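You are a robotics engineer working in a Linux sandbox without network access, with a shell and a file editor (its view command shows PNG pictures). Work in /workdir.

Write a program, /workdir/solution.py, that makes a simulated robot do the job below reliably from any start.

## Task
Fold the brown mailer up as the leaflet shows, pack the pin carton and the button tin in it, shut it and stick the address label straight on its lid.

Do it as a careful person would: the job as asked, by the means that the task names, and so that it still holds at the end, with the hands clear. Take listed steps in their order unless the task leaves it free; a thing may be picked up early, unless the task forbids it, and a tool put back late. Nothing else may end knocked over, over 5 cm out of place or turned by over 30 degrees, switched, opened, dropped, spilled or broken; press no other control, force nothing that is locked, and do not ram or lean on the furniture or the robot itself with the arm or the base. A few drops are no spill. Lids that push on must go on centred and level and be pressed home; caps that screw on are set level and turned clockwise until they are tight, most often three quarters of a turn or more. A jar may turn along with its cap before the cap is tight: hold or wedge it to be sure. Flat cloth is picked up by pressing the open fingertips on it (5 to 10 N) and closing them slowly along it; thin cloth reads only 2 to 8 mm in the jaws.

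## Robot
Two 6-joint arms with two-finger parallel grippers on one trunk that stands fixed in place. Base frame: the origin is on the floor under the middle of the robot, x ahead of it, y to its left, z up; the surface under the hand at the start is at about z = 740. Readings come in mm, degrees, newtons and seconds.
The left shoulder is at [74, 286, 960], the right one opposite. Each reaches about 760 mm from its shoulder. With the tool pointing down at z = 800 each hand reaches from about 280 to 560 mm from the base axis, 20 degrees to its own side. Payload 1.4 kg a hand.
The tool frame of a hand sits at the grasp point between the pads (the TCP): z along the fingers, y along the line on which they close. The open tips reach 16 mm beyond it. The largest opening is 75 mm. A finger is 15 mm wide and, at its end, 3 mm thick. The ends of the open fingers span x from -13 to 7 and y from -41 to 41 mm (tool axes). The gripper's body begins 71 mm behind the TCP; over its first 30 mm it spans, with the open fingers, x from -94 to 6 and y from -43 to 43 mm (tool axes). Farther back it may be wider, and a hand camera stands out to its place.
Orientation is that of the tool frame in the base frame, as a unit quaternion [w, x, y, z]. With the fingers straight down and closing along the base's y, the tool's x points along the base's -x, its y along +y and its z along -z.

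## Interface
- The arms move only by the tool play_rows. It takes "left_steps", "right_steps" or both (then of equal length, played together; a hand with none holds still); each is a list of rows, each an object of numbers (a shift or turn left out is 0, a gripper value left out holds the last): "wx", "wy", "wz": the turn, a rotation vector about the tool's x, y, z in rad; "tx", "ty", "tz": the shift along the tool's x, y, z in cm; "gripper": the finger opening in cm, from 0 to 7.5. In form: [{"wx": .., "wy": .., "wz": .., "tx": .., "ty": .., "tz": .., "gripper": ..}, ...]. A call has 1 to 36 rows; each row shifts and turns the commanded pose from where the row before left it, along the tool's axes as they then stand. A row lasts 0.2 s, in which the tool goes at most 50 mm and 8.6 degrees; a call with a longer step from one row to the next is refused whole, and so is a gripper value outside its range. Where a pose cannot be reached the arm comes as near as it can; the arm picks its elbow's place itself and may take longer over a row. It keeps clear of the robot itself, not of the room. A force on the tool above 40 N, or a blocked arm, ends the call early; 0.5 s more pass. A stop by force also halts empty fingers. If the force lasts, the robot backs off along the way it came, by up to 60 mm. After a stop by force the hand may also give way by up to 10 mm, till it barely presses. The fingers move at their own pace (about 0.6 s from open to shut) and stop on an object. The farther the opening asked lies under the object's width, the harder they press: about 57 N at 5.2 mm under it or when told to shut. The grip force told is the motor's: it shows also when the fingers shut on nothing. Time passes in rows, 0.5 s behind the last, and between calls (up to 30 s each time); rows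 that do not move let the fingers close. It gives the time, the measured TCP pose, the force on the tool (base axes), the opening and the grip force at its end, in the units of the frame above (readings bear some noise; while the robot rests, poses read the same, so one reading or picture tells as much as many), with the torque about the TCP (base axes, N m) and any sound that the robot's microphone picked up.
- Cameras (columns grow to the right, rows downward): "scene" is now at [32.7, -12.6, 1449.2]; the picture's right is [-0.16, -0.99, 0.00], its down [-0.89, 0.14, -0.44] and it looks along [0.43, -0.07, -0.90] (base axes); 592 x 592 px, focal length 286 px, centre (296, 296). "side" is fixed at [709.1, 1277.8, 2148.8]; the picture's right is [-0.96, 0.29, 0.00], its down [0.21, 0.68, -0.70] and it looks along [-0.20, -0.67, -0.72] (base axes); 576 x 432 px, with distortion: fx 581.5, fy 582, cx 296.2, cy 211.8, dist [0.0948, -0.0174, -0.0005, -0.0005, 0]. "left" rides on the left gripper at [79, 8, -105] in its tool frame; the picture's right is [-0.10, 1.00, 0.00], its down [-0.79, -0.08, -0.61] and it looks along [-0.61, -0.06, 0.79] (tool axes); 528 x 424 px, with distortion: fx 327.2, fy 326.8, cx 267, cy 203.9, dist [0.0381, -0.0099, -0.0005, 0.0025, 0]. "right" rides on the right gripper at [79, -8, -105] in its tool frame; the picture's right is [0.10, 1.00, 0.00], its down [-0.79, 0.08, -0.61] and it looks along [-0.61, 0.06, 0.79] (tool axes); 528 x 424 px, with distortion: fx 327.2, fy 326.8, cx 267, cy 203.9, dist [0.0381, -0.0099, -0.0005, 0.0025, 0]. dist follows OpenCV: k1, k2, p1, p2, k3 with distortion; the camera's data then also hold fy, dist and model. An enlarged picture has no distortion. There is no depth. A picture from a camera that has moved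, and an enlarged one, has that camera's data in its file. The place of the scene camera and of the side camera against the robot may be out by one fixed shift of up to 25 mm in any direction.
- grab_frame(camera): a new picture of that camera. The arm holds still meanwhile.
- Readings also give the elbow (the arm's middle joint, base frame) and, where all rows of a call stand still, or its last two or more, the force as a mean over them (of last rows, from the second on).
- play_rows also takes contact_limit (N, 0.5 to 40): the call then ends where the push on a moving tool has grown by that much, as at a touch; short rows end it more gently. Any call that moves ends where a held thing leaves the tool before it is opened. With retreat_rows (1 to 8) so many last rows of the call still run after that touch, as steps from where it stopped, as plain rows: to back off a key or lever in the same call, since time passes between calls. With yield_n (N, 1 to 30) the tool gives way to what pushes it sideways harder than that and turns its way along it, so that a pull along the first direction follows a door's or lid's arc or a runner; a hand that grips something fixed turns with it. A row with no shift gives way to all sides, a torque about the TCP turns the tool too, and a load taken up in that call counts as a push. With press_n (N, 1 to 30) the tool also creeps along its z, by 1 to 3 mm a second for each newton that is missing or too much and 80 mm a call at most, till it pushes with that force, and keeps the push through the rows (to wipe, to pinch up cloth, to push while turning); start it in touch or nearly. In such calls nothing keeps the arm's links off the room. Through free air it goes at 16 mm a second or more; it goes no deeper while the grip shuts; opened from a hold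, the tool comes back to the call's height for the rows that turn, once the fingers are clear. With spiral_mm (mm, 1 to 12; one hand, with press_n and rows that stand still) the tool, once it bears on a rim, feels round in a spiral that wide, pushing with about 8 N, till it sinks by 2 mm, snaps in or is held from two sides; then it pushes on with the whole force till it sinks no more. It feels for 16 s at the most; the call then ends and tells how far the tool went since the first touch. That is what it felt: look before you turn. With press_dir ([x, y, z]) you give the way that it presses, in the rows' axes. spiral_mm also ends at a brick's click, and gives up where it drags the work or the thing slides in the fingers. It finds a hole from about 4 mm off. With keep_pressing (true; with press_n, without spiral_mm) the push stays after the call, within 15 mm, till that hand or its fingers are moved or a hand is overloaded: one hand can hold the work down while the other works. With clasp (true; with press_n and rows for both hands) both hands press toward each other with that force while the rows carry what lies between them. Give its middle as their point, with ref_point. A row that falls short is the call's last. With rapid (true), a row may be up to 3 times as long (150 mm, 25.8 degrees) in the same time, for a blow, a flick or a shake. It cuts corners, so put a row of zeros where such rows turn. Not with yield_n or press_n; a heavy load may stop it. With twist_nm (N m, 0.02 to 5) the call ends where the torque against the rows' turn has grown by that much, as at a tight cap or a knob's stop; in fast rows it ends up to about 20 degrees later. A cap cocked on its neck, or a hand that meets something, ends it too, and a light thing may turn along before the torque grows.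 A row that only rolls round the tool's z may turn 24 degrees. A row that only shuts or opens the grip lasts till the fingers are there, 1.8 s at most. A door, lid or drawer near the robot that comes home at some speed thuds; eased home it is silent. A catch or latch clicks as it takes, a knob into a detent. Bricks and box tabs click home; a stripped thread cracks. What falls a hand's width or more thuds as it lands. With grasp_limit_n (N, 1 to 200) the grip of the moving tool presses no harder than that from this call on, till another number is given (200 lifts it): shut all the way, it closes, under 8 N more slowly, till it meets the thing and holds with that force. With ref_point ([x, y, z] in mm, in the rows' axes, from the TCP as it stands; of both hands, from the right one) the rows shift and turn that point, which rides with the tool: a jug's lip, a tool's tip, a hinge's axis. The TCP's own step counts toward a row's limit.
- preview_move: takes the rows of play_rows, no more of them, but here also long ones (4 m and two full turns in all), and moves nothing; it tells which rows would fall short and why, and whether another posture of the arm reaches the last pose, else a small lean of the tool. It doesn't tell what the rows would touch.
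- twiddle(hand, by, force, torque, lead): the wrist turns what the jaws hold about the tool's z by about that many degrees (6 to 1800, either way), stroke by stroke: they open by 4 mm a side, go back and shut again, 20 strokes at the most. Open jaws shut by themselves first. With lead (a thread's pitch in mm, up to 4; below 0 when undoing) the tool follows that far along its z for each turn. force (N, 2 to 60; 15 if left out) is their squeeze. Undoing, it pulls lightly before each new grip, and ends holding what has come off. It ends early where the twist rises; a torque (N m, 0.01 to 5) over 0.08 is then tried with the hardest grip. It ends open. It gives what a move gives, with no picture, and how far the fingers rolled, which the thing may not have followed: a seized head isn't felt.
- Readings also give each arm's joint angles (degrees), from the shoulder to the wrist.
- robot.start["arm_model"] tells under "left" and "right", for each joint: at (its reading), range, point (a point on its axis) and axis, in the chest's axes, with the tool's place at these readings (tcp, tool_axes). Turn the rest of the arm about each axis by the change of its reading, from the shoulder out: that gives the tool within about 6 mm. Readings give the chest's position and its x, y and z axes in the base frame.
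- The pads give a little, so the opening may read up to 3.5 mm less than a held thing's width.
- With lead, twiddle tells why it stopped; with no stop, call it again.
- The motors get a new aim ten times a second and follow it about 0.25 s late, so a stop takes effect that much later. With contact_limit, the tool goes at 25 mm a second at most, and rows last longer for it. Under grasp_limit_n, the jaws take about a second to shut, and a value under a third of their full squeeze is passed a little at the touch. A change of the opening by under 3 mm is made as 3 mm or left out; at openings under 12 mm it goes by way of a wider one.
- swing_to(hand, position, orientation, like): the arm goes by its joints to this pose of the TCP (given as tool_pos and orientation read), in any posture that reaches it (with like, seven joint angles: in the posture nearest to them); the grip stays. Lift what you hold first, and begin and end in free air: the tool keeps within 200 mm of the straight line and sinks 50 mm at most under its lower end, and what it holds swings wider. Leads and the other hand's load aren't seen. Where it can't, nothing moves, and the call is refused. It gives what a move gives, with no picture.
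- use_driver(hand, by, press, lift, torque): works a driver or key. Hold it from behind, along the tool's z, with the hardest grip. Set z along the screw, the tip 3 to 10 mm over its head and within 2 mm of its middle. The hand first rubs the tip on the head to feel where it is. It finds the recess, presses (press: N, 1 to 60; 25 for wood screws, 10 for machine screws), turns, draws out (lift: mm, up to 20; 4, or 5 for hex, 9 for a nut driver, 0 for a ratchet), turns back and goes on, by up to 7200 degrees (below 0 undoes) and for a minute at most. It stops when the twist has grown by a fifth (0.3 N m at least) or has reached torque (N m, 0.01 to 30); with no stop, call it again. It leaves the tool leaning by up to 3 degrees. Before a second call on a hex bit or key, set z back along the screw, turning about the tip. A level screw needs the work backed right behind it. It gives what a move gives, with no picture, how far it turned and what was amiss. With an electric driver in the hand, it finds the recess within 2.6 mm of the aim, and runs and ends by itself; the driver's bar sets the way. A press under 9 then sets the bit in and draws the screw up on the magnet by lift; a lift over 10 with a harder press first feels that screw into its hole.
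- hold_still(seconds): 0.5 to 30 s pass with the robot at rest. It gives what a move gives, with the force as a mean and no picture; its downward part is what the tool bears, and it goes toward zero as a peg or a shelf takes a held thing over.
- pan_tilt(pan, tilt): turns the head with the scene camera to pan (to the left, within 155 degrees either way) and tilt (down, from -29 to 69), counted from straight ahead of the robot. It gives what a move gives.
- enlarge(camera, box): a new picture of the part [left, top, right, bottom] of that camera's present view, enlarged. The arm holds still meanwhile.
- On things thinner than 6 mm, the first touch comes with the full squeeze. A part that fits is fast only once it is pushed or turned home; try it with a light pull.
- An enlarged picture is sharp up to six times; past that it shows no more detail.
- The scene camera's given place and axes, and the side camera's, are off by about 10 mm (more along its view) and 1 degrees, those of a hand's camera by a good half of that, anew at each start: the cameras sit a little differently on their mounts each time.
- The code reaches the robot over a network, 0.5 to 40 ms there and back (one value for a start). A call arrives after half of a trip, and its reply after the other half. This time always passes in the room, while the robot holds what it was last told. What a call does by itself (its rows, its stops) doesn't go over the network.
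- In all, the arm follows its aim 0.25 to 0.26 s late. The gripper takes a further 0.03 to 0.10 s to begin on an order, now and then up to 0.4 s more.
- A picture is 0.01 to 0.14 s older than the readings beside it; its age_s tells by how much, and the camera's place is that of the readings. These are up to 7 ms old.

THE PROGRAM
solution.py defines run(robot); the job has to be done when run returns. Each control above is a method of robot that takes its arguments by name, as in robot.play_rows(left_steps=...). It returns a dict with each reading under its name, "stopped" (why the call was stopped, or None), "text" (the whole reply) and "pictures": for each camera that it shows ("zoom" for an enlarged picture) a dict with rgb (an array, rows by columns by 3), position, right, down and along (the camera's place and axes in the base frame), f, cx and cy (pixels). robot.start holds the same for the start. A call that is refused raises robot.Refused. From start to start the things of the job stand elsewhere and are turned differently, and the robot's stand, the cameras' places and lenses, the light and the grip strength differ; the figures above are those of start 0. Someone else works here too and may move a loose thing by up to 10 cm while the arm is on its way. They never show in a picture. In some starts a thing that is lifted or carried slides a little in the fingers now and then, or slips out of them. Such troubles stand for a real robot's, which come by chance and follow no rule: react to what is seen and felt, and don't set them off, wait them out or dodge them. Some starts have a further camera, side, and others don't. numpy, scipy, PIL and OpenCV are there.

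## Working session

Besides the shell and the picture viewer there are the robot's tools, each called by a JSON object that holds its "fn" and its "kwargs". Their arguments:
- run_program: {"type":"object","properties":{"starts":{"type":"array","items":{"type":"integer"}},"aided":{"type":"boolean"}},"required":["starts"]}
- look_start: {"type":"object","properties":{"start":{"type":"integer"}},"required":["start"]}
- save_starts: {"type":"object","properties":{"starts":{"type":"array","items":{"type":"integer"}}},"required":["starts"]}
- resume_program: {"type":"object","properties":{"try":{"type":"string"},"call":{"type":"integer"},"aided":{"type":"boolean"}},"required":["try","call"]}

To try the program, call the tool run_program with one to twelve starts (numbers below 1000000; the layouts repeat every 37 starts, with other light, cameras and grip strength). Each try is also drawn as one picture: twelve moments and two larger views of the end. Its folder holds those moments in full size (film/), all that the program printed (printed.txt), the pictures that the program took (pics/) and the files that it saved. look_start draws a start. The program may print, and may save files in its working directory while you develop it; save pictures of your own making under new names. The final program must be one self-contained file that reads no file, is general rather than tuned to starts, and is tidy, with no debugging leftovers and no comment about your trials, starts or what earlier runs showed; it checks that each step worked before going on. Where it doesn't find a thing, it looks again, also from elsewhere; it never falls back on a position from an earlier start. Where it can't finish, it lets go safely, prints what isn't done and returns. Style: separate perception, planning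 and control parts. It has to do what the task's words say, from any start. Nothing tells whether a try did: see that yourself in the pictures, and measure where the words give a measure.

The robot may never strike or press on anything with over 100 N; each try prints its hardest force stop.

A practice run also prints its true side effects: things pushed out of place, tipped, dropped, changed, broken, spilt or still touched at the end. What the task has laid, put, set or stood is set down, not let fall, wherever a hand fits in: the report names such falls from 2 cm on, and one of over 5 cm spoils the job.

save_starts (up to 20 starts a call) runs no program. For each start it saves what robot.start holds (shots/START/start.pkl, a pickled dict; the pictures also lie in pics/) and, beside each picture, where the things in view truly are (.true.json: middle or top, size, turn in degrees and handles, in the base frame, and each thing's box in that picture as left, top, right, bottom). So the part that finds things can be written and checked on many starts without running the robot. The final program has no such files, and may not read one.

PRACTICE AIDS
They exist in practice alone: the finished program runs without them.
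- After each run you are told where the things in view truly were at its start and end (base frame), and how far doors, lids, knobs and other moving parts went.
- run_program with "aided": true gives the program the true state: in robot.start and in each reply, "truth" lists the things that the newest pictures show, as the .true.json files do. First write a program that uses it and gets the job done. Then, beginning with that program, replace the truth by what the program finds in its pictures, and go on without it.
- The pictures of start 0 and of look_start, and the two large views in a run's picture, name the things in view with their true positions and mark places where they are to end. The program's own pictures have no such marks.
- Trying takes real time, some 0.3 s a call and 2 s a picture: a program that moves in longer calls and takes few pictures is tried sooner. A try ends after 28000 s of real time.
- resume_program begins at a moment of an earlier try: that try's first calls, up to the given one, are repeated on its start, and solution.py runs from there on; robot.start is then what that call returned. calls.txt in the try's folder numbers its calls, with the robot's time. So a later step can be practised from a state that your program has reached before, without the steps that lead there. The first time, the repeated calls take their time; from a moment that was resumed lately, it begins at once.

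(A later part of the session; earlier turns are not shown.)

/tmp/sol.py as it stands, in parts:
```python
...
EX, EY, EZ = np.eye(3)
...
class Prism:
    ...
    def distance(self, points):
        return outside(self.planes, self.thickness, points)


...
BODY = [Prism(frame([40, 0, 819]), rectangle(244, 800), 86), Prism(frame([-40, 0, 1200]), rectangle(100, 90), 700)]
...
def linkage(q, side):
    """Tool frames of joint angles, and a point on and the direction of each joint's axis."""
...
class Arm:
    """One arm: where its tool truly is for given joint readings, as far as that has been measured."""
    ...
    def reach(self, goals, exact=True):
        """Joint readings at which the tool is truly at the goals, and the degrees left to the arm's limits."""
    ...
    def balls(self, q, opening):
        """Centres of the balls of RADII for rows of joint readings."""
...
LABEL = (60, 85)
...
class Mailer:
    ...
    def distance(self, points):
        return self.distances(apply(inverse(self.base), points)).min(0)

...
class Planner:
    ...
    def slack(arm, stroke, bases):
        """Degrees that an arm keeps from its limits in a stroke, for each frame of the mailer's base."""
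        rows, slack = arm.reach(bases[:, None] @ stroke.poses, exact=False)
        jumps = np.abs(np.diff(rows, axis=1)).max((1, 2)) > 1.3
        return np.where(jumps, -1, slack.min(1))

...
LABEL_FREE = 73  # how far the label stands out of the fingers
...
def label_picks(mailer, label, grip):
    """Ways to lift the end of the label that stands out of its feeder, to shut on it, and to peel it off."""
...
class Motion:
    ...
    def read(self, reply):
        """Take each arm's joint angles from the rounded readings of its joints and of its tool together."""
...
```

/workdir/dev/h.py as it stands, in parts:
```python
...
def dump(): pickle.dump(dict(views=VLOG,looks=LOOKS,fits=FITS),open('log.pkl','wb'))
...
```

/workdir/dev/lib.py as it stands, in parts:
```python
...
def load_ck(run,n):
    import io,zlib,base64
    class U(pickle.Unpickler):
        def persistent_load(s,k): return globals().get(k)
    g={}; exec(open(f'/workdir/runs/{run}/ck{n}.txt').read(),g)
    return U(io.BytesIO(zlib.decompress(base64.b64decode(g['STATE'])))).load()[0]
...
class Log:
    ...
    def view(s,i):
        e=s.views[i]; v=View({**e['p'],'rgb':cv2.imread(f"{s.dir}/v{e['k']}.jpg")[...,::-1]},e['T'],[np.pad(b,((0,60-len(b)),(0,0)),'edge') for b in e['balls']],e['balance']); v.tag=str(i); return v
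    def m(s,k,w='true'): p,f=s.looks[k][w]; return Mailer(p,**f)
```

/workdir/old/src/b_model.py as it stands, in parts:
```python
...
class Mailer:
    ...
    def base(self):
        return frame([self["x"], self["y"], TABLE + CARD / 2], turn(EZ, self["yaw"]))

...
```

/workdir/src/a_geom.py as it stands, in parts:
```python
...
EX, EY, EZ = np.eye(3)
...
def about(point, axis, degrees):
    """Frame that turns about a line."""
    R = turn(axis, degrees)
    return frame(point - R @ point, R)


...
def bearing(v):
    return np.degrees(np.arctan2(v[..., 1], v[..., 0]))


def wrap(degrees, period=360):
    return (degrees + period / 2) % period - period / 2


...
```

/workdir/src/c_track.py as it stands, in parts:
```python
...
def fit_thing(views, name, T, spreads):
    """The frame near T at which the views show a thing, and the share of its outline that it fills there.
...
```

View /tmp/m.png

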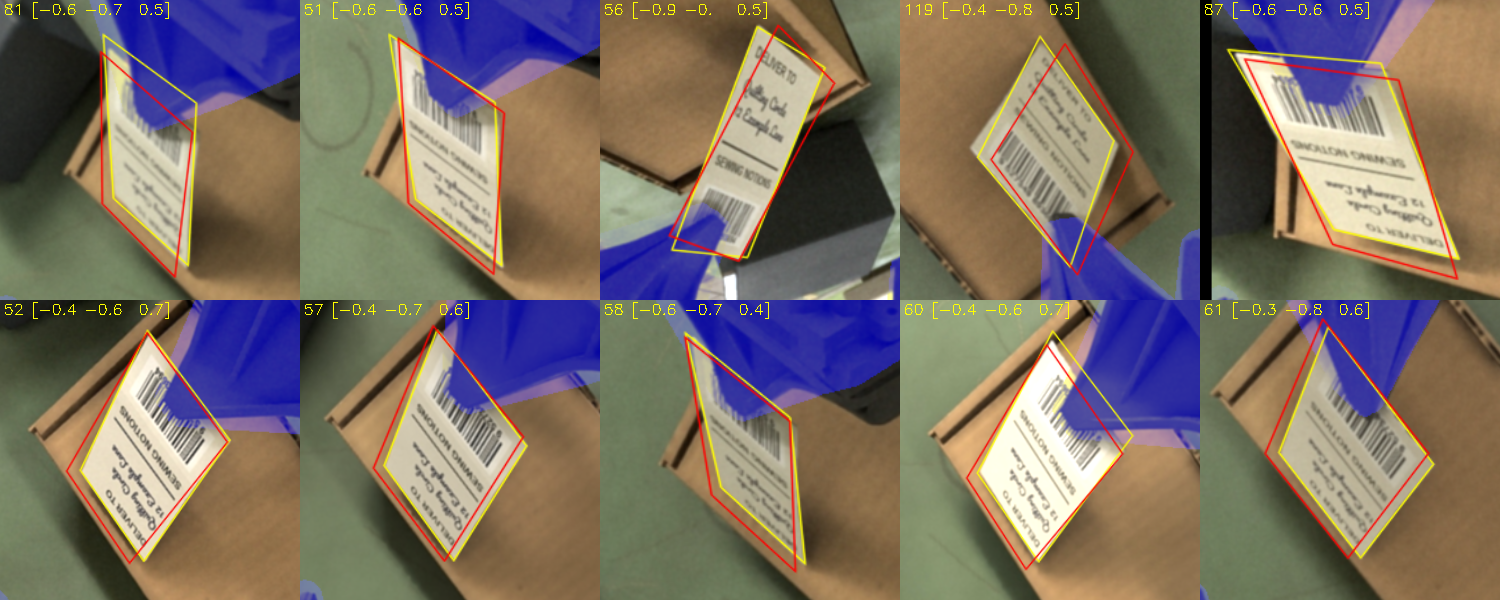

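```bash
cd /workdir && sed -n '/^def likeness/,/^def /p' src/c_see.py src/c_track.py | head -30; sed -n '/^def about/,/^def /p' src/a_geom.py | head -5; cat > /tmp/f.py <<'E'
exec(open('dev/lib.py').read())
D=[]
for d in sorted(glob.glob('runs/14[03]_start*')+glob.glob('runs/152_start*')):
    L=Log(d[5:])
    for f in [f for f in L.fits if f['name']=='label' and f['s'][0]==6][:1]:
        ks=f['views']
        if len(ks)==1: ks=[k for k in range(ks[0]+1,ks[0]+3) if L.views[k]['T'][2,3]>1350 or L.views[k]['n']==L.views[ks[0]]['n']+1]+ks
        D.append((d[5:],[L.view(k) for k in ks],f))
pickle.dump(D,open('/tmp/D.pkl','wb'))
def test(tag,sel,droop,s):
    e=[]
    for n,V,f in D:
        T=f['T']@about((LABEL[1]/2-LABEL_FREE)*EY,EX,-droop); R,q=fit_thing(V[sel],'label',T,s) if s else (T,1)
        e.append(wrap(bearing(R[:3,0])-bearing(f['true'][:3,0]),180))
    e=np.array(e); print(tag,droop,s,'mean %.1f rms %.1f max %.1f'%(e.mean(),np.sqrt((e**2).mean()),abs(e).max()),np.round(e).astype(int))
test('prior',np.s_[:],0,None)
for droop,s in ((6,[3,1,6,3,3,3]),(6,[3,1,6,6,6,3]),(6,[4,0,5,4,2,2])):
    test('all',np.s_[:],droop,s); test('hand',np.s_[-1:],droop,s)
E
python3 /tmp/f.py
```

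```text
def likeness(view, name):
    """For each pixel, from -1 to 1, how much it looks like a thing rather than like its surroundings."""
    own = looks_like(view, name)[1]
    if name in ITEMS:
        return np.where(own, 1, 0.3 - 1.3 * np.maximum(view.table, view.card))
    return 2.0 * cv2.morphologyEx(own.astype(np.uint8), cv2.MORPH_CLOSE, np.ones((7, 7))) - 1


def row_sums(view, image):
def about(point, axis, degrees):
    """Frame that turns about a line."""
    R = turn(axis, degrees)
    return frame(point - R @ point, R)

prior 0 None mean 0.3 rms 1.3 max 3.7 [ 1  0  1  1  0  0  1  1 -1  0  1  0  1  1  0  0  1 -4 -1 -1 -2  1  2  1  1  1 -2]
all 6 [3, 1, 6, 3, 3, 3] mean 0.7 rms 1.7 max 4.6 [ 2  0  0  1  0  0  1  3  1  1  3  0  3  0  1  0  3 -3 -1  0 -2  0  5  0  0  0  1]
hand 6 [3, 1, 6, 3, 3, 3] mean 0.3 rms 1.3 max 4.3 [-1  1  0  1 -1  0  1  4  0  1  2  0  1  2  0  2 -1 -3  0  0 -1  0  1 -1  0  0 -1]
all 6 [3, 1, 6, 6, 6, 3] mean 0.6 rms 1.5 max 3.4 [ 1  2  1  1  0  0  1  1  1  1  3 -1  3  0  1  1  2 -3  0  0 -2  0  2 -1  1  0  0]
hand 6 [3, 1, 6, 6, 6, 3] mean 0.4 rms 1.4 max 3.0 [ 2  2  0  1  0  0  0  3 -1  0  3  1  2  2  0  3 -1 -3  0 -1 -1  0  1 -1  0  0 -1]
all 6 [4, 0, 5, 4, 2, 2] mean 0.4 rms 1.6 max 5.6 [ 3  0 -1  1 -1  0  1  1  0  1  2  0  1  0  0  0  2 -3  0  0 -2  0  6  0  1  0 -1]
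hand 6 [4, 0, 5, 4, 2, 2] mean 0.2 rms 1.3 max 3.6 [ 3  0  0  0  0  0  0  4  1  1  1  0  0  2  0 -1  2 -3  0 -1 -2  0  1  0  0  0 -2]
```

```bash
cd /workdir && grep -E "  do r.*n=8" runs/152_start119/trace.txt | tail -4; cat > /tmp/f.py <<'E'
exec(open('dev/lib.py').read())
D=pickle.load(open('/tmp/D.pkl','rb'))[:17]
def test(tag,sel,slip,s):
    e=[]; g=(LABEL[1]/2-LABEL_FREE)*EY
    for n,V,f in D:
        T=f['T']@about(g,EX,-6)@about(g,EZ,slip); R,q=fit_thing(V[sel],'label',T,s)
        e.append(wrap(bearing(R[:3,0])-bearing(f['true'][:3,0]),180))
    e=np.array(e); print(tag,slip,s,'mean %.1f rms %.1f max %.1f'%(e.mean(),np.sqrt((e**2).mean()),abs(e).max()),np.round(e).astype(int))
for s in ([3,1,6,6,6,3],[3,1,9,8,5,3]):
  for slip in (0,10,-10):
    test('all',np.s_[:],slip,s); test('noside',np.s_[::2],slip,s)
n=[int(f.split('ck')[-1][:-4]) for f in glob.glob('runs/152_start119/ck*')]; n=max(k for k in n if k<937)
P=load_ck('152_start119',n)['planner']; W=P.world; m=W.mailer; arm=P.arms[1]
for g in ((40,-1),(45,-1),(50,-1)):
    for s in label_picks(m,W.label,g):
        q=arm.reach(m.base@s.poses,exact=False)[0]; B=arm.balls(q,s.openings); d=BODY[0].distance(B)-Arm.RADII
        print(g,s.poses[0][:3,2:].T.ravel(),round(P.slack(arm,s,m.base[None])[0],1),d.min(1),d.argmin(1)[[0,3]],(linkage(q[0],arm.side)[0]-m.base@s.poses[0])[:3,3])
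E
python3 /tmp/f.py
```

```text
  do r z=[-0.8  0.4 -0.4] at=[ 390. -269.   98.] n=8 
  do r z=[-0.8  0.4 -0.4] at=[ 390. -269.   98.] n=8 
  do r z=[-0.8  0.4 -0.4] at=[ 390. -269.   98.] n=8 
  do r z=[-0.9  0.2 -0.4] at=[ 395. -255.  101.] n=8 
all 0 [3, 1, 6, 6, 6, 3] mean 1.1 rms 1.5 max 3.2 [ 1  2  1  1  0  0  1  1  1  1  3 -1  3  0  1  1  2]
noside 0 [3, 1, 6, 6, 6, 3] mean 0.9 rms 1.5 max 3.9 [ 2  1  0  1 -1  1  1  2  0  0  3  1  2  0  1  4 -1]
all 10 [3, 1, 6, 6, 6, 3] mean 2.9 rms 3.8 max 9.9 [ 4  3  1  1  0  0  1  5  2  4  6  2  5  1  1  3 10]
noside 10 [3, 1, 6, 6, 6, 3] mean 3.8 rms 4.8 max 9.3 [7 3 0 1 0 1 1 6 1 4 7 6 5 4 1 9 7]
all -10 [3, 1, 6, 6, 6, 3] mean -0.9 rms 2.2 max 6.3 [-3  0 -1  1  0  0  0  1 -1 -4 -6 -2  1 -1  1  1 -1]
noside -10 [3, 1, 6, 6, 6, 3] mean -2.2 rms 3.2 max 6.4 [-5  0  0  1 -1  0  0  0 -3 -3 -6 -4  0 -4  0 -5 -6]
all 0 [3, 1, 9, 8, 5, 3] mean 1.2 rms 1.7 max 3.8 [1 0 0 1 0 0 1 3 1 0 3 0 3 0 1 1 4]
noside 0 [3, 1, 9, 8, 5, 3] mean 0.9 rms 1.7 max 4.4 [ 0  1  0  1 -1  1  0  2  0  1  4  1  2 -1  1  4 -1]
all 10 [3, 1, 9, 8, 5, 3] mean 2.2 rms 3.9 max 12.8 [ 4  1  0  1  0  0  1  3  1  2  7  0  3  0  1  1 13]
noside 10 [3, 1, 9, 8, 5, 3] mean 3.1 rms 4.2 max 9.3 [ 6  1  0  1 -1  1  0  6  2  3  4  6  4  1  1  9  7]
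all -10 [3, 1, 9, 8, 5, 3] mean 0.3 rms 1.2 max 3.0 [-2  0  1  1  0  0  0  2 -1  0 -1 -1  3 -1  0  2  2]
noside -10 [3, 1, 9, 8, 5, 3] mean -0.8 rms 2.3 max 6.4 [-5  1  0  1 -1  0  0  2 -2 -1 -1 -1  1 -2  0  0 -6]
(40, -1) [  -0.9    0.4   -0.3  391.3 -273.2   89.6] 1.3 [ 7.   8.6  5.8  5.3  4.9  6.8 10.3 12. ] [ 3 27] [ 8.5 -1.5 -3. ]
(40, -1) [  -0.8    0.4   -0.4  389.8 -269.1   98.4] 7.7 [ 7.4  8.1  6.3  5.2  6.8  9.7 16.2 23.5] [ 3 27] [ 7.9 -0.3 -2.3]
(40, -1) [  -0.8    0.3   -0.5  387.7 -263.5  106.1] 11.3 [ 9.5  8.3  6.   4.8 10.9 14.8 35.3 56. ] [ 3 27] [ 7.3  0.9 -1.9]
(40, -1) [  -0.8    0.2   -0.6  385.5 -257.8  111.4] 11.1 [ 9.9  7.2  5.2  8.4 14.6 12.8 57.1 58.9] [ 9 27] [ 6.8  1.9 -1.6]
(40, -1) [  -0.7    0.1   -0.7  383.6 -252.6  114.9] 10.0 [13.4  9.3  5.1 12.1 14.2 19.5 58.9 58.9] [ 9 27] [ 6.4  2.7 -1.4]
(45, -1) [  -0.9    0.4   -0.2  394.9 -268.2   88.4] -2.4 [10.8 12.   8.7  8.2  9.4 11.3 14.8 16.5] [ 3 27] [ 8.7 -1.  -3.1]
(45, -1) [  -0.9    0.3   -0.4  393.5 -264.5   96.5] 3.6 [11.  11.4  9.2  8.2 11.  13.9 18.8 26.3] [ 3 27] [ 8.1 -0.1 -2.5]
(45, -1) [  -0.8    0.2   -0.5  391.6 -259.3  103.6] 6.9 [12.8 11.8  9.1  8.6 14.7 18.6 37.2 56.9] [ 3 27] [ 7.5  1.  -2. ]
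(45, -1) [  -0.8    0.1   -0.6  389.6 -254.   108.5] 6.8 [13.9 10.8  8.5 11.8 18.5 17.  56.7 58.9] [ 9 27] [ 6.9  1.8 -1.7]
(45, -1) [  -0.8    0.1   -0.6  387.8 -249.2  111.7] 5.7 [16.6 12.4  8.1 15.2 18.  23.  58.9 58.9] [ 9 27] [ 6.5  2.4 -1.5]
(50, -1) [  -0.9    0.3   -0.2  398.  -263.1   87. ] -6.0 [14.7 14.9 11.1 11.4 13.9 15.8 19.3 21. ] [ 3 27] [ 8.8 -0.6 -3.2]
(50, -1) [  -0.9    0.2   -0.3  396.7 -259.8   94.4] -0.5 [14.7 14.7 11.8 10.9 15.2 18.2 21.1 29.7] [ 3 27] [ 8.2  0.2 -2.7]
(50, -1) [  -0.9    0.2   -0.4  394.9 -255.   100.8] 2.6 [16.1 14.8 11.8 12.4 18.5 22.4 39.6 58.2] [ 3 27] [ 7.6  1.  -2.2]
(50, -1) [  -0.9    0.1   -0.5  393.1 -250.2  105.3] 2.4 [17.5 14.  11.3 15.1 21.9 21.6 56.2 58.9] [ 9 27] [ 7.1  1.7 -1.8]
(50, -1) [  -0.8    0.    -0.6  391.5 -245.9  108.2] 1.4 [19.9 15.5 11.1 18.2 22.  27.  58.9 58.9] [ 9 27] [ 6.7  2.2 -1.6]
```

```bash
cd /workdir && ls . src old exp && cat src/h_job.py && cat dev/ed.py && cat mk.sh
```

```text
.:
__pycache__
dev
exp
mk.sh
off.txt
old
pics
runs
shots
solution.py
src
start0

exp:
b1.py
bl.py
l2.py
p1.py
p2.py
r0.py
r1.py
s0.py
s1.py
s2.py
t1.py
t10.py
t11.py
t2.py
t3.py
t4.py
t5.py
t6.py
t7.py
t8.py
t9.py
w1.py

old:
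exp
src
src_c10
src_c11
src_c12
src_c13
src_c14
src_c15
src_c16
src_c17
src_c18
src_c19
src_c20
src_c4
src_c5
src_c6
src_c7
src_c8
src_c9
src_pressn

src:
a_geom.py
b_model.py
c_see.py
c_track.py
d_plan.py
e_strokes.py
f_control.py
g_hands.py
h_job.py


# =========================================================================== control: the job

class Job:
    """Does the steps one after the other, and looks after each whether it has worked."""

    def __init__(self, robot):
        self.motion, self.world = Motion(robot), World()
        self.arms = self.motion.arms
        self.planner = Planner(self.world, self.arms)
        self.hands = Hands(self.motion, Eyes(robot, self.arms), self.planner)
        self.lookout = Lookout(self.hands)
        self.packed = []  # the corners of the items in the mailer, against its base
        self.tried = 0  # strokes made so far for the step in hand

    @property
    def mailer(self):
        return self.world.mailer

    def slide(self, route):
        """Slide the mailer along a route, as far as the hands can go; where they get nowhere is shunned from then on."""
        before, (plan, place) = self.mailer, self.planner.tow(route)
        if plan:
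            done = self.hands.perform(plan)
        else:
            strokes, place = self.planner.drag(route)
            if not strokes:
                self.planner.shunned.extend(route[1:])
                return
            done = self.hands.drag(strokes)
        if done:
            self.world.mailer = self.mailer.but(place)
        self.lookout.look()
        if self.mailer.offset(before) < 5:
            self.planner.shunned.append(route[-1])

    def attempts(self, count):
        """Count some attempts, with more and more liberty to do things in another way."""
        for attempt in range(count):
            self.planner.whim = 5 * attempt
            yield attempt

    def prepare(self, what, ways, **options):
        """A plan for one of the strokes that ways gives, the mailer being slid to where it can be made."""
        self.planner.shunned.clear()
        for _ in range(10):
            strokes, holds = ways()
            plan = self.planner.here(strokes, holds, **options)
            if plan:
                return plan
            route = self.planner.route(strokes, holds, 24, **options)
            if route is None:
                break
            self.slide(route)
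            self.planner.whim += 3
        raise Trouble("there is no room on the table for " + what)

    def level(self):
        """A mailer that has tipped onto its lid is patted down; if it tips again, its back wall is folded further."""
        for attempt in range(3):
            if self.mailer["rear"] > 4:
                self.hands.perform(self.prepare("setting the mailer down", lambda: (
                    wall_pushes(self.mailer.but(rear=0), "back", 100) if attempt else (pats(self.mailer), None))))
                self.lookout.look()

    def achieve(self, what, done, ways, tries=6):
        """Repeat the strokes that ways gives until done says so."""
        for self.tried in self.attempts(tries):
            self.level()
            if done():
                return
            self.hands.perform(self.prepare(what, ways))
            self.lookout.look()
        if not done():
            raise Trouble(what + " did not work")

    def set_up(self):
        self.lookout.calibrate()
        self.lookout.survey()
        self.lookout.look()

    def lay_out(self):
        """Turn the flat mailer so that its front is about towards the robot; later steps slide it on as they need."""
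        for _ in self.attempts(6):
            route = self.planner.route(front_folds(self.mailer.but(front=45), [59]))
            if route is None or norm((route[-1] - route[0]) * [1, 1, 3]) < 70:
                return
            self.slide(route)

    def raise_walls(self):
        """The back wall is half raised first, as a low lid tips the mailer and an upright one is in the hands' way."""
        def lift(name, least):
            self.achieve(f"lifting the {name} wall", lambda: self.mailer[name] > least,
                         lambda: (lifts(self.mailer, name, self.tried), None), 8)

        def push(name, least, top):
            self.achieve(f"folding the {name} wall", lambda: self.mailer[name] > least,
                         lambda: wall_pushes(self.mailer, name, top + min(2 * self.tried, 7)))
        lift("back", 27)
        lift("front", 39)
        self.achieve("folding the front wall", lambda: self.mailer["front"] > 62, lambda: (front_folds(self.mailer), None), 4)
        push("back", 42, 100)
        push("front", 75, 149)
        push("back", 83, 149)

    def turn_ears(self):
        for name in ("back_earR", "front_earR", "back_earL", "front_earL"):
            self.achieve("turning an ear in", lambda: self.mailer[name] > 68,
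                         lambda: ear_pushes(self.mailer, name), 6)

    def close_sides(self):
        for letter in "LRLR":
            if not self.mailer.side_is_home(letter):
                self.close_side(letter)

    def close_side(self, letter):
        """A side that looks closed, but whose tabs were not heard to click, is pressed twice more."""
        def done():
            return self.mailer.side_is_home(letter) and (self.motion.clicks > clicks or len(pressings) > 1)

        def ways():
            for ear in ("back_ear" + letter, "front_ear" + letter):
                if self.mailer[ear] < 58:
                    return ear_pushes(self.mailer, ear)
            if self.mailer["outer" + letter] < 32:
                return side_lifts(self.mailer, letter)
            lean = self.mailer["back"] + self.mailer["lid"] / 2
            loose = not any(map(self.mailer.side_is_home, "LR"))
            if loose and not 84.5 < lean < 90 and not {self.tried - 2, self.tried - 1} <= settings:
                settings.add(self.tried)
                return back_settings(self.mailer)
            if self.mailer.side_is_home(letter):
                pressings.add(self.tried)
            return roll_overs(self.mailer, letter)
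        settings, pressings, clicks = set(), set(), self.motion.clicks
        self.achieve("closing a side", done, ways, 10)

    def pack(self, name, x, squeeze):
        """Set an item down in the mailer, x to the right of its middle, holding it with a force of squeeze."""
        def picks(arm):
            plans = {pitch: self.planner.here(item_picks(self.mailer, things[name], pitch, squeeze), spare=[name], arms=[arm])
                     for pitch in ITEM_PITCHES}
            return {pitch: plan for pitch, plan in plans.items() if plan}

        def ways():
            drops.update({drop: pitch for pitch in pitches for drop in item_drops(self.mailer, name, item_grip(pitch), squeeze, x)})
            return list(drops), None

        def in_place(arm):
            return confirmed or self.lookout.still_at(arm, name, things[name].T)

        things = self.world.things
        for attempt in self.attempts(10):
            before, drops = things[name], {}
            self.lookout.find_item(name)
            confirmed = attempt > 0 and gap(before.T, things[name].T)[0] < 5
            if self.mailer.holds(things[name]):
                item = things.pop(name)
                self.packed.append(apply(inverse(self.mailer.base) @ item.T, item.outline))
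                return
            arm = max(self.arms, key=lambda arm: len(picks(arm)))
            pitches = list(picks(arm))
            if pitches:
                drop = self.prepare("packing", ways, spare=ITEMS, arms=[arm])
                self.hands.make_way(arm, self.mailer.base @ drop.stroke.poses)
                pick = picks(arm).get(drops[drop.stroke])
                if pick and self.hands.perform(pick, check=in_place):
                    self.transfer(name, pick, x, squeeze)
            elif attempt % 2 == 0 and norm((self.mailer.place - self.planner.HANDY)[:2]) > 130:  # it may be in the hand's way
                route = self.planner.route(item_drops(self.mailer, name, item_grip(ITEM_PITCHES[1]), squeeze, x), away=80)
                if route is not None:
                    self.slide(route)
            else:
                plan, shift = self.planner.fetch(name)
                if self.hands.perform(plan, check=in_place):
                    things[name] = things[name].at(frame(shift) @ things[name].T)
        raise Trouble(f"packing the {name} did not work")

    def transfer(self, name, pick, x, squeeze):
        """Carry an item that has been picked up into the mailer; if that cannot be done, put it back."""
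        arm, base, item = pick.arm, self.mailer.base, self.world.things.pop(name)
        grip = inverse(item.T) @ base @ pick.stroke.work[-1].pose
        try:
            self.set_down(arm, name, grip, x, squeeze)
            T = arm.pose @ inverse(grip)
            item = item.at(level_frame([*T[:2, 3], bearing(T[:3, 0])], item.T[2, 3]))
        except Trouble:
            self.hands.carry(arm, base @ pick.stroke.poses[-1], item_load(name, grip))
            self.motion.follow(arm, pick.stroke.work[::-1], base)
        finally:
            self.world.things[name] = item
        self.hands.busy.discard(arm)

    def set_down(self, arm, name, grip, x, squeeze):
        """Lower a held item into the mailer and let go of it, unless it slips out on the way."""
        def holding():
            return abs(arm.opening - ITEMS[name][1]) < 6

        def planned(grip):
            return self.planner.here(item_drops(self.mailer, name, grip, squeeze, x, floor), spare=ITEMS, arms=[arm])

        floor = ITEM_HEIGHT * any((corners[:, 0] * np.sign(x)).max() > 4 for corners in self.packed)
        for _ in range(4):
            plan = planned(grip)
            if not (holding() and plan):
                break
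            self.hands.make_way(arm, self.mailer.base @ plan.stroke.poses)
            arrived = self.hands.carry(arm, self.mailer.base @ plan.stroke.poses[0], item_load(name, grip))
            if arrived and self.hands.mailer_stays(arm):
                drop = (planned(self.lookout.grip_on(arm, name, grip)) or plan).stroke
                if holding() and self.motion.follow(arm, [step._replace(opening=0) for step in drop.work], self.mailer.base):
                    self.hands.finish(arm, drop)
                    return
        if arm.opening > 8:
            raise Trouble(f"the {name} cannot be set down")

    def fold_wing(self, letter):
        self.achieve("folding a wing", lambda: self.mailer["wing" + letter] > 90 - 2 * self.tried,
                     lambda: (wing_folds(self.mailer, letter), wall_holds(self.mailer, self.mailer)), 4)

    def fold_tuck(self):
        """The tuck flap is to keep enough of its fold to be guided in, and enough spring to keep the lid shut."""
        self.achieve("folding the tuck flap", lambda: self.mailer["tuck"] > 57 - self.tried,
                     lambda: tuck_folds(self.mailer, 112 + 3 * self.tried))

    def shut_lid(self):
        def ways():
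            if self.mailer["lid"] > 63 and self.mailer["tuck"] > 85:
                return lid_presses(self.mailer), None
            return lid_raisings(self.mailer) if self.mailer["lid"] > 30 else tuck_ins(self.mailer)
        self.achieve("shutting the lid", lambda: self.mailer["lid"] > 87, ways, 6)

    def take_label(self):
        """Peel the label off its feeder; gives the hand's grip on it and the plan for pressing it on, or None."""
        def picks(arm):
            plans = {grip: self.planner.here(label_picks(self.mailer, label, grip), margin=margin, spare=["feeder"], arms=[arm])
                     for grip in LABEL_GRIPS}
            return {grip: plan for grip, plan in plans.items() if plan}

        def ways():
            lays.update({lay: grip for grip in grips for lay in label_lays(self.mailer, grip, grips[grip].stroke.merit)})
            return label_dabs(self.mailer, [(0, 22)]), list(lays)

        def in_place(arm):
            return self.tried > 0 and gap(before, label)[0] < 5 or self.lookout.still_at(arm, "label", label)

        before = self.world.label
        self.lookout.find_label()
        label, lays = self.world.label, {}
        for margin in (0, -4, -7):
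            arm = max(self.arms, key=lambda arm: len(picks(arm)))
            grips = picks(arm)
            if len(grips) > 1:
                break
        if not grips:
            raise Trouble("the label is out of reach")
        plan = self.prepare("sticking the label on", ways, arms=[self.planner.other(arm)])
        pick = picks(arm).get(lays[plan.hold])
        if pick and (self.hands.perform(pick, check=in_place) or arm.opening < 3):
            return lays[plan.hold], plan
        return None

    def lay_label(self, grip, plan):
        """Bring the held label square over its place, lay it on and press it, and let go; False if it is not in the hand."""
        presser, press, arm, lay = plan
        move, load = np.eye(4), TIP + [[-30, 0, LABEL_FREE], [30, 0, LABEL_FREE]]
        for _ in range(3):
            self.hands.make_way(arm, self.mailer.base @ lay.poses)
            if self.hands.carry(arm, self.mailer.base @ lay.poses[0], load) and self.hands.mailer_stays(arm):
                break
        self.hands.travel(presser, self.planner.looks_down(presser, apply(self.mailer.base, 85 * EZ), (260, 320))[0])
        for _ in range(5):
            self.motion.follow(arm, [lay.work[1]._replace(exact=False)], move @ self.mailer.base)
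            label = self.lookout.label_in(arm, grip)
            if label is None:
                self.hands.back_off(arm)
                return False
            more = squaring(self.mailer, label)
            far, angle = gap(label, more @ label)
            if far < 4 and angle < 2:
                break
            move = blend(move, more @ move, 0.8)
        if self.hands.work(arm, lay.work[2:], move):
            pressing = self.hands.begin(presser, press)
            self.hands.finish(arm, lay, move)
            if pressing:
                self.hands.finish(presser, press)
        return True

    def stick_label(self):
        spots, taken = list(product((-18, 18), (34, 17, 0, -17, -35))), None
        for self.tried in self.attempts(5):
            if self.lookout.label_on_lid() is None:
                try:
                    taken = self.take_label()
                except Trouble:
                    if not taken:  # else it may still cling to a finger
                        raise
                if taken:
                    self.lay_label(*taken)
                self.lookout.look()
            elif self.hands.perform(self.prepare("pressing the label on", lambda: (label_dabs(self.mailer, spots), None))):
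                self.lookout.look()
                label = self.lookout.label_on_lid()
                if label is not None and abs(bearing(label[:3, 0])) < 6:
                    return
                break
        raise Trouble("the label does not lie straight on the lid")

    def stand_clear(self):
        self.hands.let_go()
        for arm in self.arms:
            self.hands.go(arm, self.planner.parked(arm))

    def steps(self):
        """What is to be done, in the leaflet's order."""
        return {
            "finding the things": self.set_up,
            "laying the mailer out": self.lay_out,
            "raising the front and back walls": self.raise_walls,
            "turning the ears in": self.turn_ears,
            "closing the sides": self.close_sides,
            "packing the button tin": lambda: self.pack("button tin", 34, 12),
            "packing the pin carton": lambda: self.pack("pin carton", -32, 6),
            "folding the right wing": lambda: self.fold_wing("R"),
            "folding the tuck flap": self.fold_tuck,
            "folding the left wing": lambda: self.fold_wing("L"),
            "shutting the lid": self.shut_lid,
            "sticking the label on": self.stick_label,
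            "seeing that the lid stays shut": self.shut_lid,
        }


def run(robot):
    job, troubles = Job(robot), (Trouble, robot.Refused)
    left = job.steps()
    try:
        for name, step in list(left.items()):
            try:
                step()
            except troubles:
                job.hands.let_go()
                if job.lookout.seen:
                    job.lookout.look()
                step()
            del left[name]
    except troubles as trouble:
        print(f"Stopped: {trouble}. Not done: {', '.join(left)}.")
    try:
        job.stand_clear()
    except troubles as trouble:
        print(f"The hands are not parked: {trouble}.")
def edit(p,*pairs):
    import glob
    p=p if '/' in p else glob.glob('/workdir/src/'+p+'*')[0]
    s=open(p).read()
    for x in pairs:
        if len(x)==2:
            assert x[0] in s,(p,x[0]); s=s.replace(*x)
        else:
            a=s.index(x[0]); b=s.index(x[1],a) if x[1] else len(s); s=s[:a]+x[2]+s[b:]
    open(p,'w').write(s)
#!/bin/bash
# mk.sh exp/file [run call]...
cd /workdir; f=$1; shift; { cat src/*.py dev/h.py
while [ $# -gt 0 ]; do cat runs/$1/ck$2.txt; echo "STATES[$(awk -v n=$2 '$1==n{print $2}' runs/$1/calls.txt)]=STATE"; shift 2; done; cat $f; } > solution.py; python3 -m py_compile solution.py
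```

```bash
cd /workdir && cat src/g_hands.py
```

```text
# =========================================================================== control: working with the hands

class Hands:
    """Carries plans out."""

    def __init__(self, motion, eyes, planner):
        self.motion, self.eyes, self.planner = motion, eyes, planner
        self.world, self.arms, self.busy = planner.world, planner.arms, planner.busy

    def way_to(self, arm, goal, opening, load=None):
        """Rows that lead through free air to the joint readings goal; the other arm is parked if it bars the way."""
        try:
            return np.vstack([arm.aim, self.planner.path(arm, goal, opening, load)])
        except Trouble:
            other = self.planner.other(arm)
            if other in self.busy:
                raise
            self.motion.glide(other, self.planner.path(other, self.planner.parked(other), other.opening), other.opening)
            return np.vstack([arm.aim, self.planner.path(arm, goal, opening, load)])

    def travel(self, arm, goal, opening=75):
        """Take an arm through free air to the joint readings goal."""
        for _ in range(2):
            if np.abs(goal - arm.aim).max() < 1e-3:
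                return
            narrow = min(opening, arm.opening)
            rows = self.way_to(arm, goal, narrow)
            if self.motion.glide(arm, np.vstack([rows[1:], goal]), [narrow] * (len(rows) - 1) + [opening]):
                return self.motion.trim(arm, 0.7)
            self.motion.glide(arm, rows[norm(rows - arm.q).argmin()::-1][:4], narrow)
        raise Trouble(f"the {arm.hand} arm is blocked")

    def carry(self, arm, pose, load):
        """Take a hand and the points of its load to a pose; False if the robot stopped on the way."""
        self.busy.add(arm)
        return self.motion.glide(arm, self.way_to(arm, arm.reach(pose)[0], arm.opening, load)[1:], 0, carrying=True)

    def park(self, arm):
        self.travel(arm, self.planner.parked(arm))

    def make_way(self, arm, poses):
        """Park the other arm if it stands where an arm is to go."""
        other = self.planner.other(arm)
        if other not in self.busy and apart(arm.balls(arm.reach(poses)[0], 75), other.standing).min() < 50:
            self.park(other)

    def go(self, arm, goal):
        self.make_way(arm, arm.pose_at(goal))
        self.travel(arm, goal)

    def back_off(self, arm):
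        """Let go, and draw the fingers out."""
        opening = min(75, arm.opening + 16) if arm.opening > 1.2 else 0
        self.busy.discard(arm)
        for _ in range(3):
            self.motion.play({arm: [(arm.aim, opening)] * 3})
            if self.motion.glide(arm, self.planner.way_out(arm), opening):
                return

    def let_go(self):
        for arm in sorted(self.busy, key=lambda arm: -arm.pose[2, 3]):
            self.back_off(arm)

    def work(self, arm, steps, move=np.eye(4)):
        """Follow steps that are given against the mailer's base, displaced by a move, and back off if that fails."""
        done = self.motion.follow(arm, steps, move @ self.world.mailer.base)
        if not done:
            self.back_off(arm)
        return done

    def mailer_stays(self, arm):
        """Glance at the mailer before a hand touches it; False if it has been moved by more than a stroke can allow for."""
        before = self.world.mailer
        views = [self.eyes.view(camera, widened(before.corners, 110)) for camera in islice(self.eyes.fixed, 1)]
        self.world.mailer = displaced(views + [self.eyes.view(arm.hand)], before)
        return self.world.mailer.offset(before) < 18

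    def begin(self, arm, stroke, check=None):
        """Bring a hand to a stroke's first step and, if check agrees there, do its work; if False, the hand is clear."""
        try:
            self.travel(arm, arm.reach(self.world.mailer.base @ stroke.poses[0])[0], stroke.openings[0])
        except Trouble:
            return False
        if check and not check(arm):
            return False
        self.busy.add(arm)
        return self.work(arm, stroke.work[1:])

    def finish(self, arm, stroke, move=np.eye(4)):
        done = self.work(arm, stroke.leave, move)
        self.busy.discard(arm)
        return done

    def perform(self, plan, check=None):
        """Do a stroke, with the other hand holding the mailer or out of the way; False if it was broken off.

        check tells a hand that has come near whether its goal is still in place, if that is not the mailer.
        """
        world, before, (arm, stroke, helper, hold) = self.world, self.world.mailer, plan
        check = check or self.mailer_stays

        def expect(step):
            folds = step.shape.folds if step.shape else {}
            world.mailer = world.mailer.but(**{name: angle for name, angle in folds.items() if angle != before[name]})

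        self.make_way(helper or arm, before.base @ (hold or stroke).poses)
        if hold:
            if not self.begin(helper, hold, check):
                return False
            expect(hold.work[-1])
        pressed = hold and len(hold.footing)
        done = self.begin(arm, stroke, None if pressed else check) and self.finish(arm, stroke)
        if done:
            expect(stroke.leave[-1])
        if hold:
            self.make_way(helper, before.base @ hold.poses)
            self.finish(helper, hold)
            expect(hold.leave[-1])
        world.mailer = world.mailer.but(heel=0)
        return done

    def drag(self, strokes):
        """Slide the mailer under the fingertips of both hands."""
        self.make_way(self.arms[0], self.world.mailer.base @ strokes[self.arms[0]].poses[:3])
        pressing = list(takewhile(lambda arm: self.begin(arm, strokes[arm], self.mailer_stays), self.arms))
        base = self.world.mailer.base

        def catching_up(arm):
            last, rest = strokes[arm].leave[-4:-2]
            lag = (apply(last.pose, TIP) - apply(inverse(base) @ arm.pose, TIP)) * [1, 1, 0]
            return [last._replace(pose=frame(unit(lag) * min(norm(lag), 30)) @ last.pose), rest]
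        done = (len(pressing) == 2 and self.motion.follow_together({arm: strokes[arm].leave[:-3] for arm in pressing}, base)
                and self.motion.follow_together({arm: catching_up(arm) for arm in pressing}, base))
        for arm in pressing:
            if done:
                self.work(arm, strokes[arm].leave[-2:])
            else:
                self.back_off(arm)
        self.busy.clear()
        return done


# =========================================================================== control: looking about

class Lookout:
    """Brings the cameras to where they see something, and keeps the world up to date."""

    def __init__(self, hands):
        self.eyes, self.hands, self.planner, self.world, self.arms = hands.eyes, hands, hands.planner, hands.world, hands.arms
        self.seen = None  # the mailer at the last look

    def watch(self, aside=0):
        """Put both hands where their cameras overlook the mailer."""
        goals = {arm: self.planner.vantage(arm, aside) for arm in self.arms}
        for arm in sorted(goals, key=lambda arm: -apart(arm.balls(goals[arm], 75), self.planner.other(arm).standing)[0]):
            self.hands.go(arm, goals[arm])

    def overviews(self):
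        """Views of the table, first from the fixed cameras and then from the hands as they go over it."""
        for camera in self.eyes.fixed:
            yield self.eyes.view(camera, rectangle(700, 1400) + [500, 0, TABLE])
        for (x, y), arm in product(((430, 330), (430, 80), (300, 480), (560, 400)), self.arms):
            self.hands.go(arm, self.planner.looks_down(arm, np.array([x, y * arm.side, TABLE]), (400, 460))[0])
            yield self.eyes.view(arm.hand)

    def find_blank(self):
        """Find the flat mailer in some overview, and make sure of it with the hands' cameras."""
        world = self.world
        for view in self.overviews():
            guess, share = locate([view], Mailer([410, 40, 0]), 270, 180)
            if share > 0.25:
                world.mailer = guess
                self.watch()
                world.mailer = locate([self.eyes.view(hand) for hand in HANDS], guess, 180, 180)[0]
                self.watch()
                if any(self.sight_blank(hand, 90)[1] is not None for hand in HANDS):
                    return
        raise Trouble("the mailer is not to be seen")

    def sight_blank(self, hand, within):
        """The frame of a hand's camera against the flat mailer, with its covariance."""
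        mailer, view = self.world.mailer, self.eyes.view(hand)
        view.T = mailer.base @ inverse(locate([view], mailer, within, 0)[0].base) @ view.T
        spread = camera_by_blank(view, mailer)
        return inverse(mailer.base) @ view.T, spread

    def aligned(self, camera):
        """A view of a fixed camera, with the frame in which it sees the flat mailer at its place."""
        mailer, T = self.world.mailer, self.eyes.fixed[camera]
        for within in (300, 60):
            view = self.eyes.view(camera, widened(mailer.corners, within), T)
            aim_at_blank(view, mailer, within)
            T = view.T
        camera_by_blank(view, mailer)
        return view

    def calibrate(self):
        """Measure the errors of the arms and of the cameras, with the flat mailer as the target, which has to lie still."""
        def bearings():
            return unit(apply(inverse(self.aligned("scene").T), self.world.mailer.corners))

        self.watch()
        for _ in range(3):
            self.find_blank()
            for arm in self.arms:
                self.hands.park(arm)
            before = bearings()
            self.measure_arms()
            if norm(bearings() - before).max() < 0.0015:
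                break
        for camera, told in list(self.eyes.fixed.items()):
            self.eyes.fixed[camera] = self.aligned(camera).T
            far, angle = gap(told, self.eyes.fixed[camera])
            if far > 100 or angle > 6:
                del self.eyes.fixed[camera], self.eyes.lenses[camera]

    def measure_arms(self):
        world, sightings = self.world, []
        for arm in self.arms:
            for count, q in enumerate(self.planner.round_trip(arm, apply(world.mailer.base, 50 * EY), 12)):
                self.hands.travel(arm, q)
                camera, spread = self.sight_blank(arm.hand, 90 if count < 4 else 45)
                if spread is not None:
                    sightings.append(Sighting(arm, arm.q, arm.way, camera, spread))
                    if count in (0, 3):
                        world.mailer = calibrate(self.arms, sightings, world.mailer)
            self.hands.park(arm)
        world.mailer = calibrate(self.arms, sightings, world.mailer)

    def survey(self):
        """Find the table's edge and all that stands on it."""
        views = list(islice(self.overviews(), len(self.eyes.fixed) + 2))
        self.world.edge = find_table_edge(views)
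        self.world.things["leaflet"] = find_leaflet(views) or self.world.things["leaflet"]
        self.find_label()
        for name in ITEMS:
            self.find_item(name)

    def spot(self, view, name, near, within):
        view.hide(self.world.things["leaflet"])
        return find_thing(view, name, near, within)

    def find(self, name, z, last, tolerance):
        """Frame of a thing, which is looked for from close by: where it was last seen, then wherever it seems to be."""
        def guesses():
            if last is not None:
                yield np.r_[last[:2, 3], z]
            for view in self.overviews():
                T, error = self.spot(view, name, [420, 0, z], 680)
                if error < 18:
                    yield T[:3, 3]

        for near in guesses():
            arm = self.planner.nearest(near)
            for q in self.planner.looks_down(arm, near, (240, 290)):
                self.hands.go(arm, q)
                view = self.eyes.view(arm.hand, widened(near[None], 130))
                T, error = self.spot(view, name, near, 150)
                if error < tolerance:
                    fitted, share = fit_thing([view], name, T, [0, 0, 3, 5, 5, 0])
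                    if share > 0.6:
                        return fitted if name in ITEMS else T
        raise Trouble(f"the {name} is not to be seen")

    def find_item(self, name):
        world, last = self.world, self.world.things.get(name)
        packed = last is not None and world.mailer.holds(last)
        T = self.find(name, TABLE + ITEM_HEIGHT / 2 + CARD * packed, last and last.T, 16)
        world.things[name] = Prism(T, rectangle(*ITEMS[name]), ITEM_HEIGHT)

    def find_label(self):
        world = self.world
        world.label = self.find("label", TABLE + FEEDER_HEIGHT, world.label, 5)
        world.things["feeder"] = Prism(world.label @ frame([0, 28, -FEEDER_HEIGHT / 2]), rectangle(120, 143), FEEDER_HEIGHT)

    def still_at(self, arm, name, T):
        """Whether a hand that has come near a thing sees it where it was."""
        seen, share = fit_thing([self.eyes.view(arm.hand, widened(T[None, :3, 3], 110))], name, T, [0, 0, 8, 15, 15, 0])
        far, angle = gap(T, seen)
        return share > 0.6 and far < (9 if name in ITEMS else 16) and angle < 9

    def grip_on(self, arm, name, grip):
        """The tool's frame against the item that it holds, which may have slid between the fingers."""
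        view, T = self.eyes.view(arm.hand), arm.pose @ inverse(grip)
        away = np.sign((T - view.T)[:3, 3] @ T[:3, 0])  # the far half of its top mirrors the room
        view.hide(Prism(T @ frame(40 * away * EX), rectangle(90, 70), ITEM_HEIGHT))
        seen, share = fit_thing([view], name, T, [0, 1.5, 0, 8, 1, 2])
        return inverse(seen) @ arm.pose if share > 0.6 else grip

    def label_in(self, arm, grip):
        """Frame of the label that a hand holds over the mailer, or None if it is not there."""
        world, T = self.world, arm.pose @ inverse(peeled(0, 0, *grip))
        points = widened(np.vstack([world.mailer.corners, T[:3, 3]]), 40)
        views = [self.eyes.view(camera, points) for camera in (self.planner.other(arm).hand, *self.eyes.fixed)]
        box = fit_shape(views, world.mailer, {}, (4, 3, 2))
        T, share = fit_thing(views[:1], "label", T, [6, 1, 6, 8, 8, 3])  # the fixed cameras see it too nearly edge on
        return world.mailer.base @ inverse(box.base) @ T if share > 0.6 else None

    def label_on_lid(self):
        """Frame of the label against its place on the lid, or None if it is not seen there."""
        seat = self.world.mailer.base @ label_seat(self.world.mailer)
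        views = [self.eyes.view(camera, widened(seat[None, :3, 3], 110)) for camera in self.eyes.lenses]
        T, share = fit_thing(views, "label", seat, [0, 0, 8, 15, 15, 2])
        return inverse(seat) @ T if share > 0.6 and gap(seat, T)[0] < 60 else None

    def look(self):
        """See where the mailer is and how it is folded; if it is not made out, look again from elsewhere."""
        world, around, best = self.world, 60, (0.6, None)
        for aside in (0, 20, -25, 35, 0):
            self.watch(aside)
            views = [self.eyes.view(camera, widened(world.mailer.corners, around)) for camera in self.eyes.lenses]
            mailer, share = track(views, self.seen or world.mailer, world.mailer)
            if share > 0.75 and mailer.offset(world.mailer) < 70 and around == 60:
                best = share, mailer
                break
            if share > 0.6:
                best, world.mailer, around = max(best, (share, mailer), key=lambda each: each[0]), world.mailer.but(mailer.place), 60
            else:
                world.mailer, around = locate(views, world.mailer, 240, 180)[0], 220 if around == 60 else 60
        if best[1] is None:
            raise Trouble("the mailer cannot be made out")
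        self.seen = world.mailer = best[1]
```

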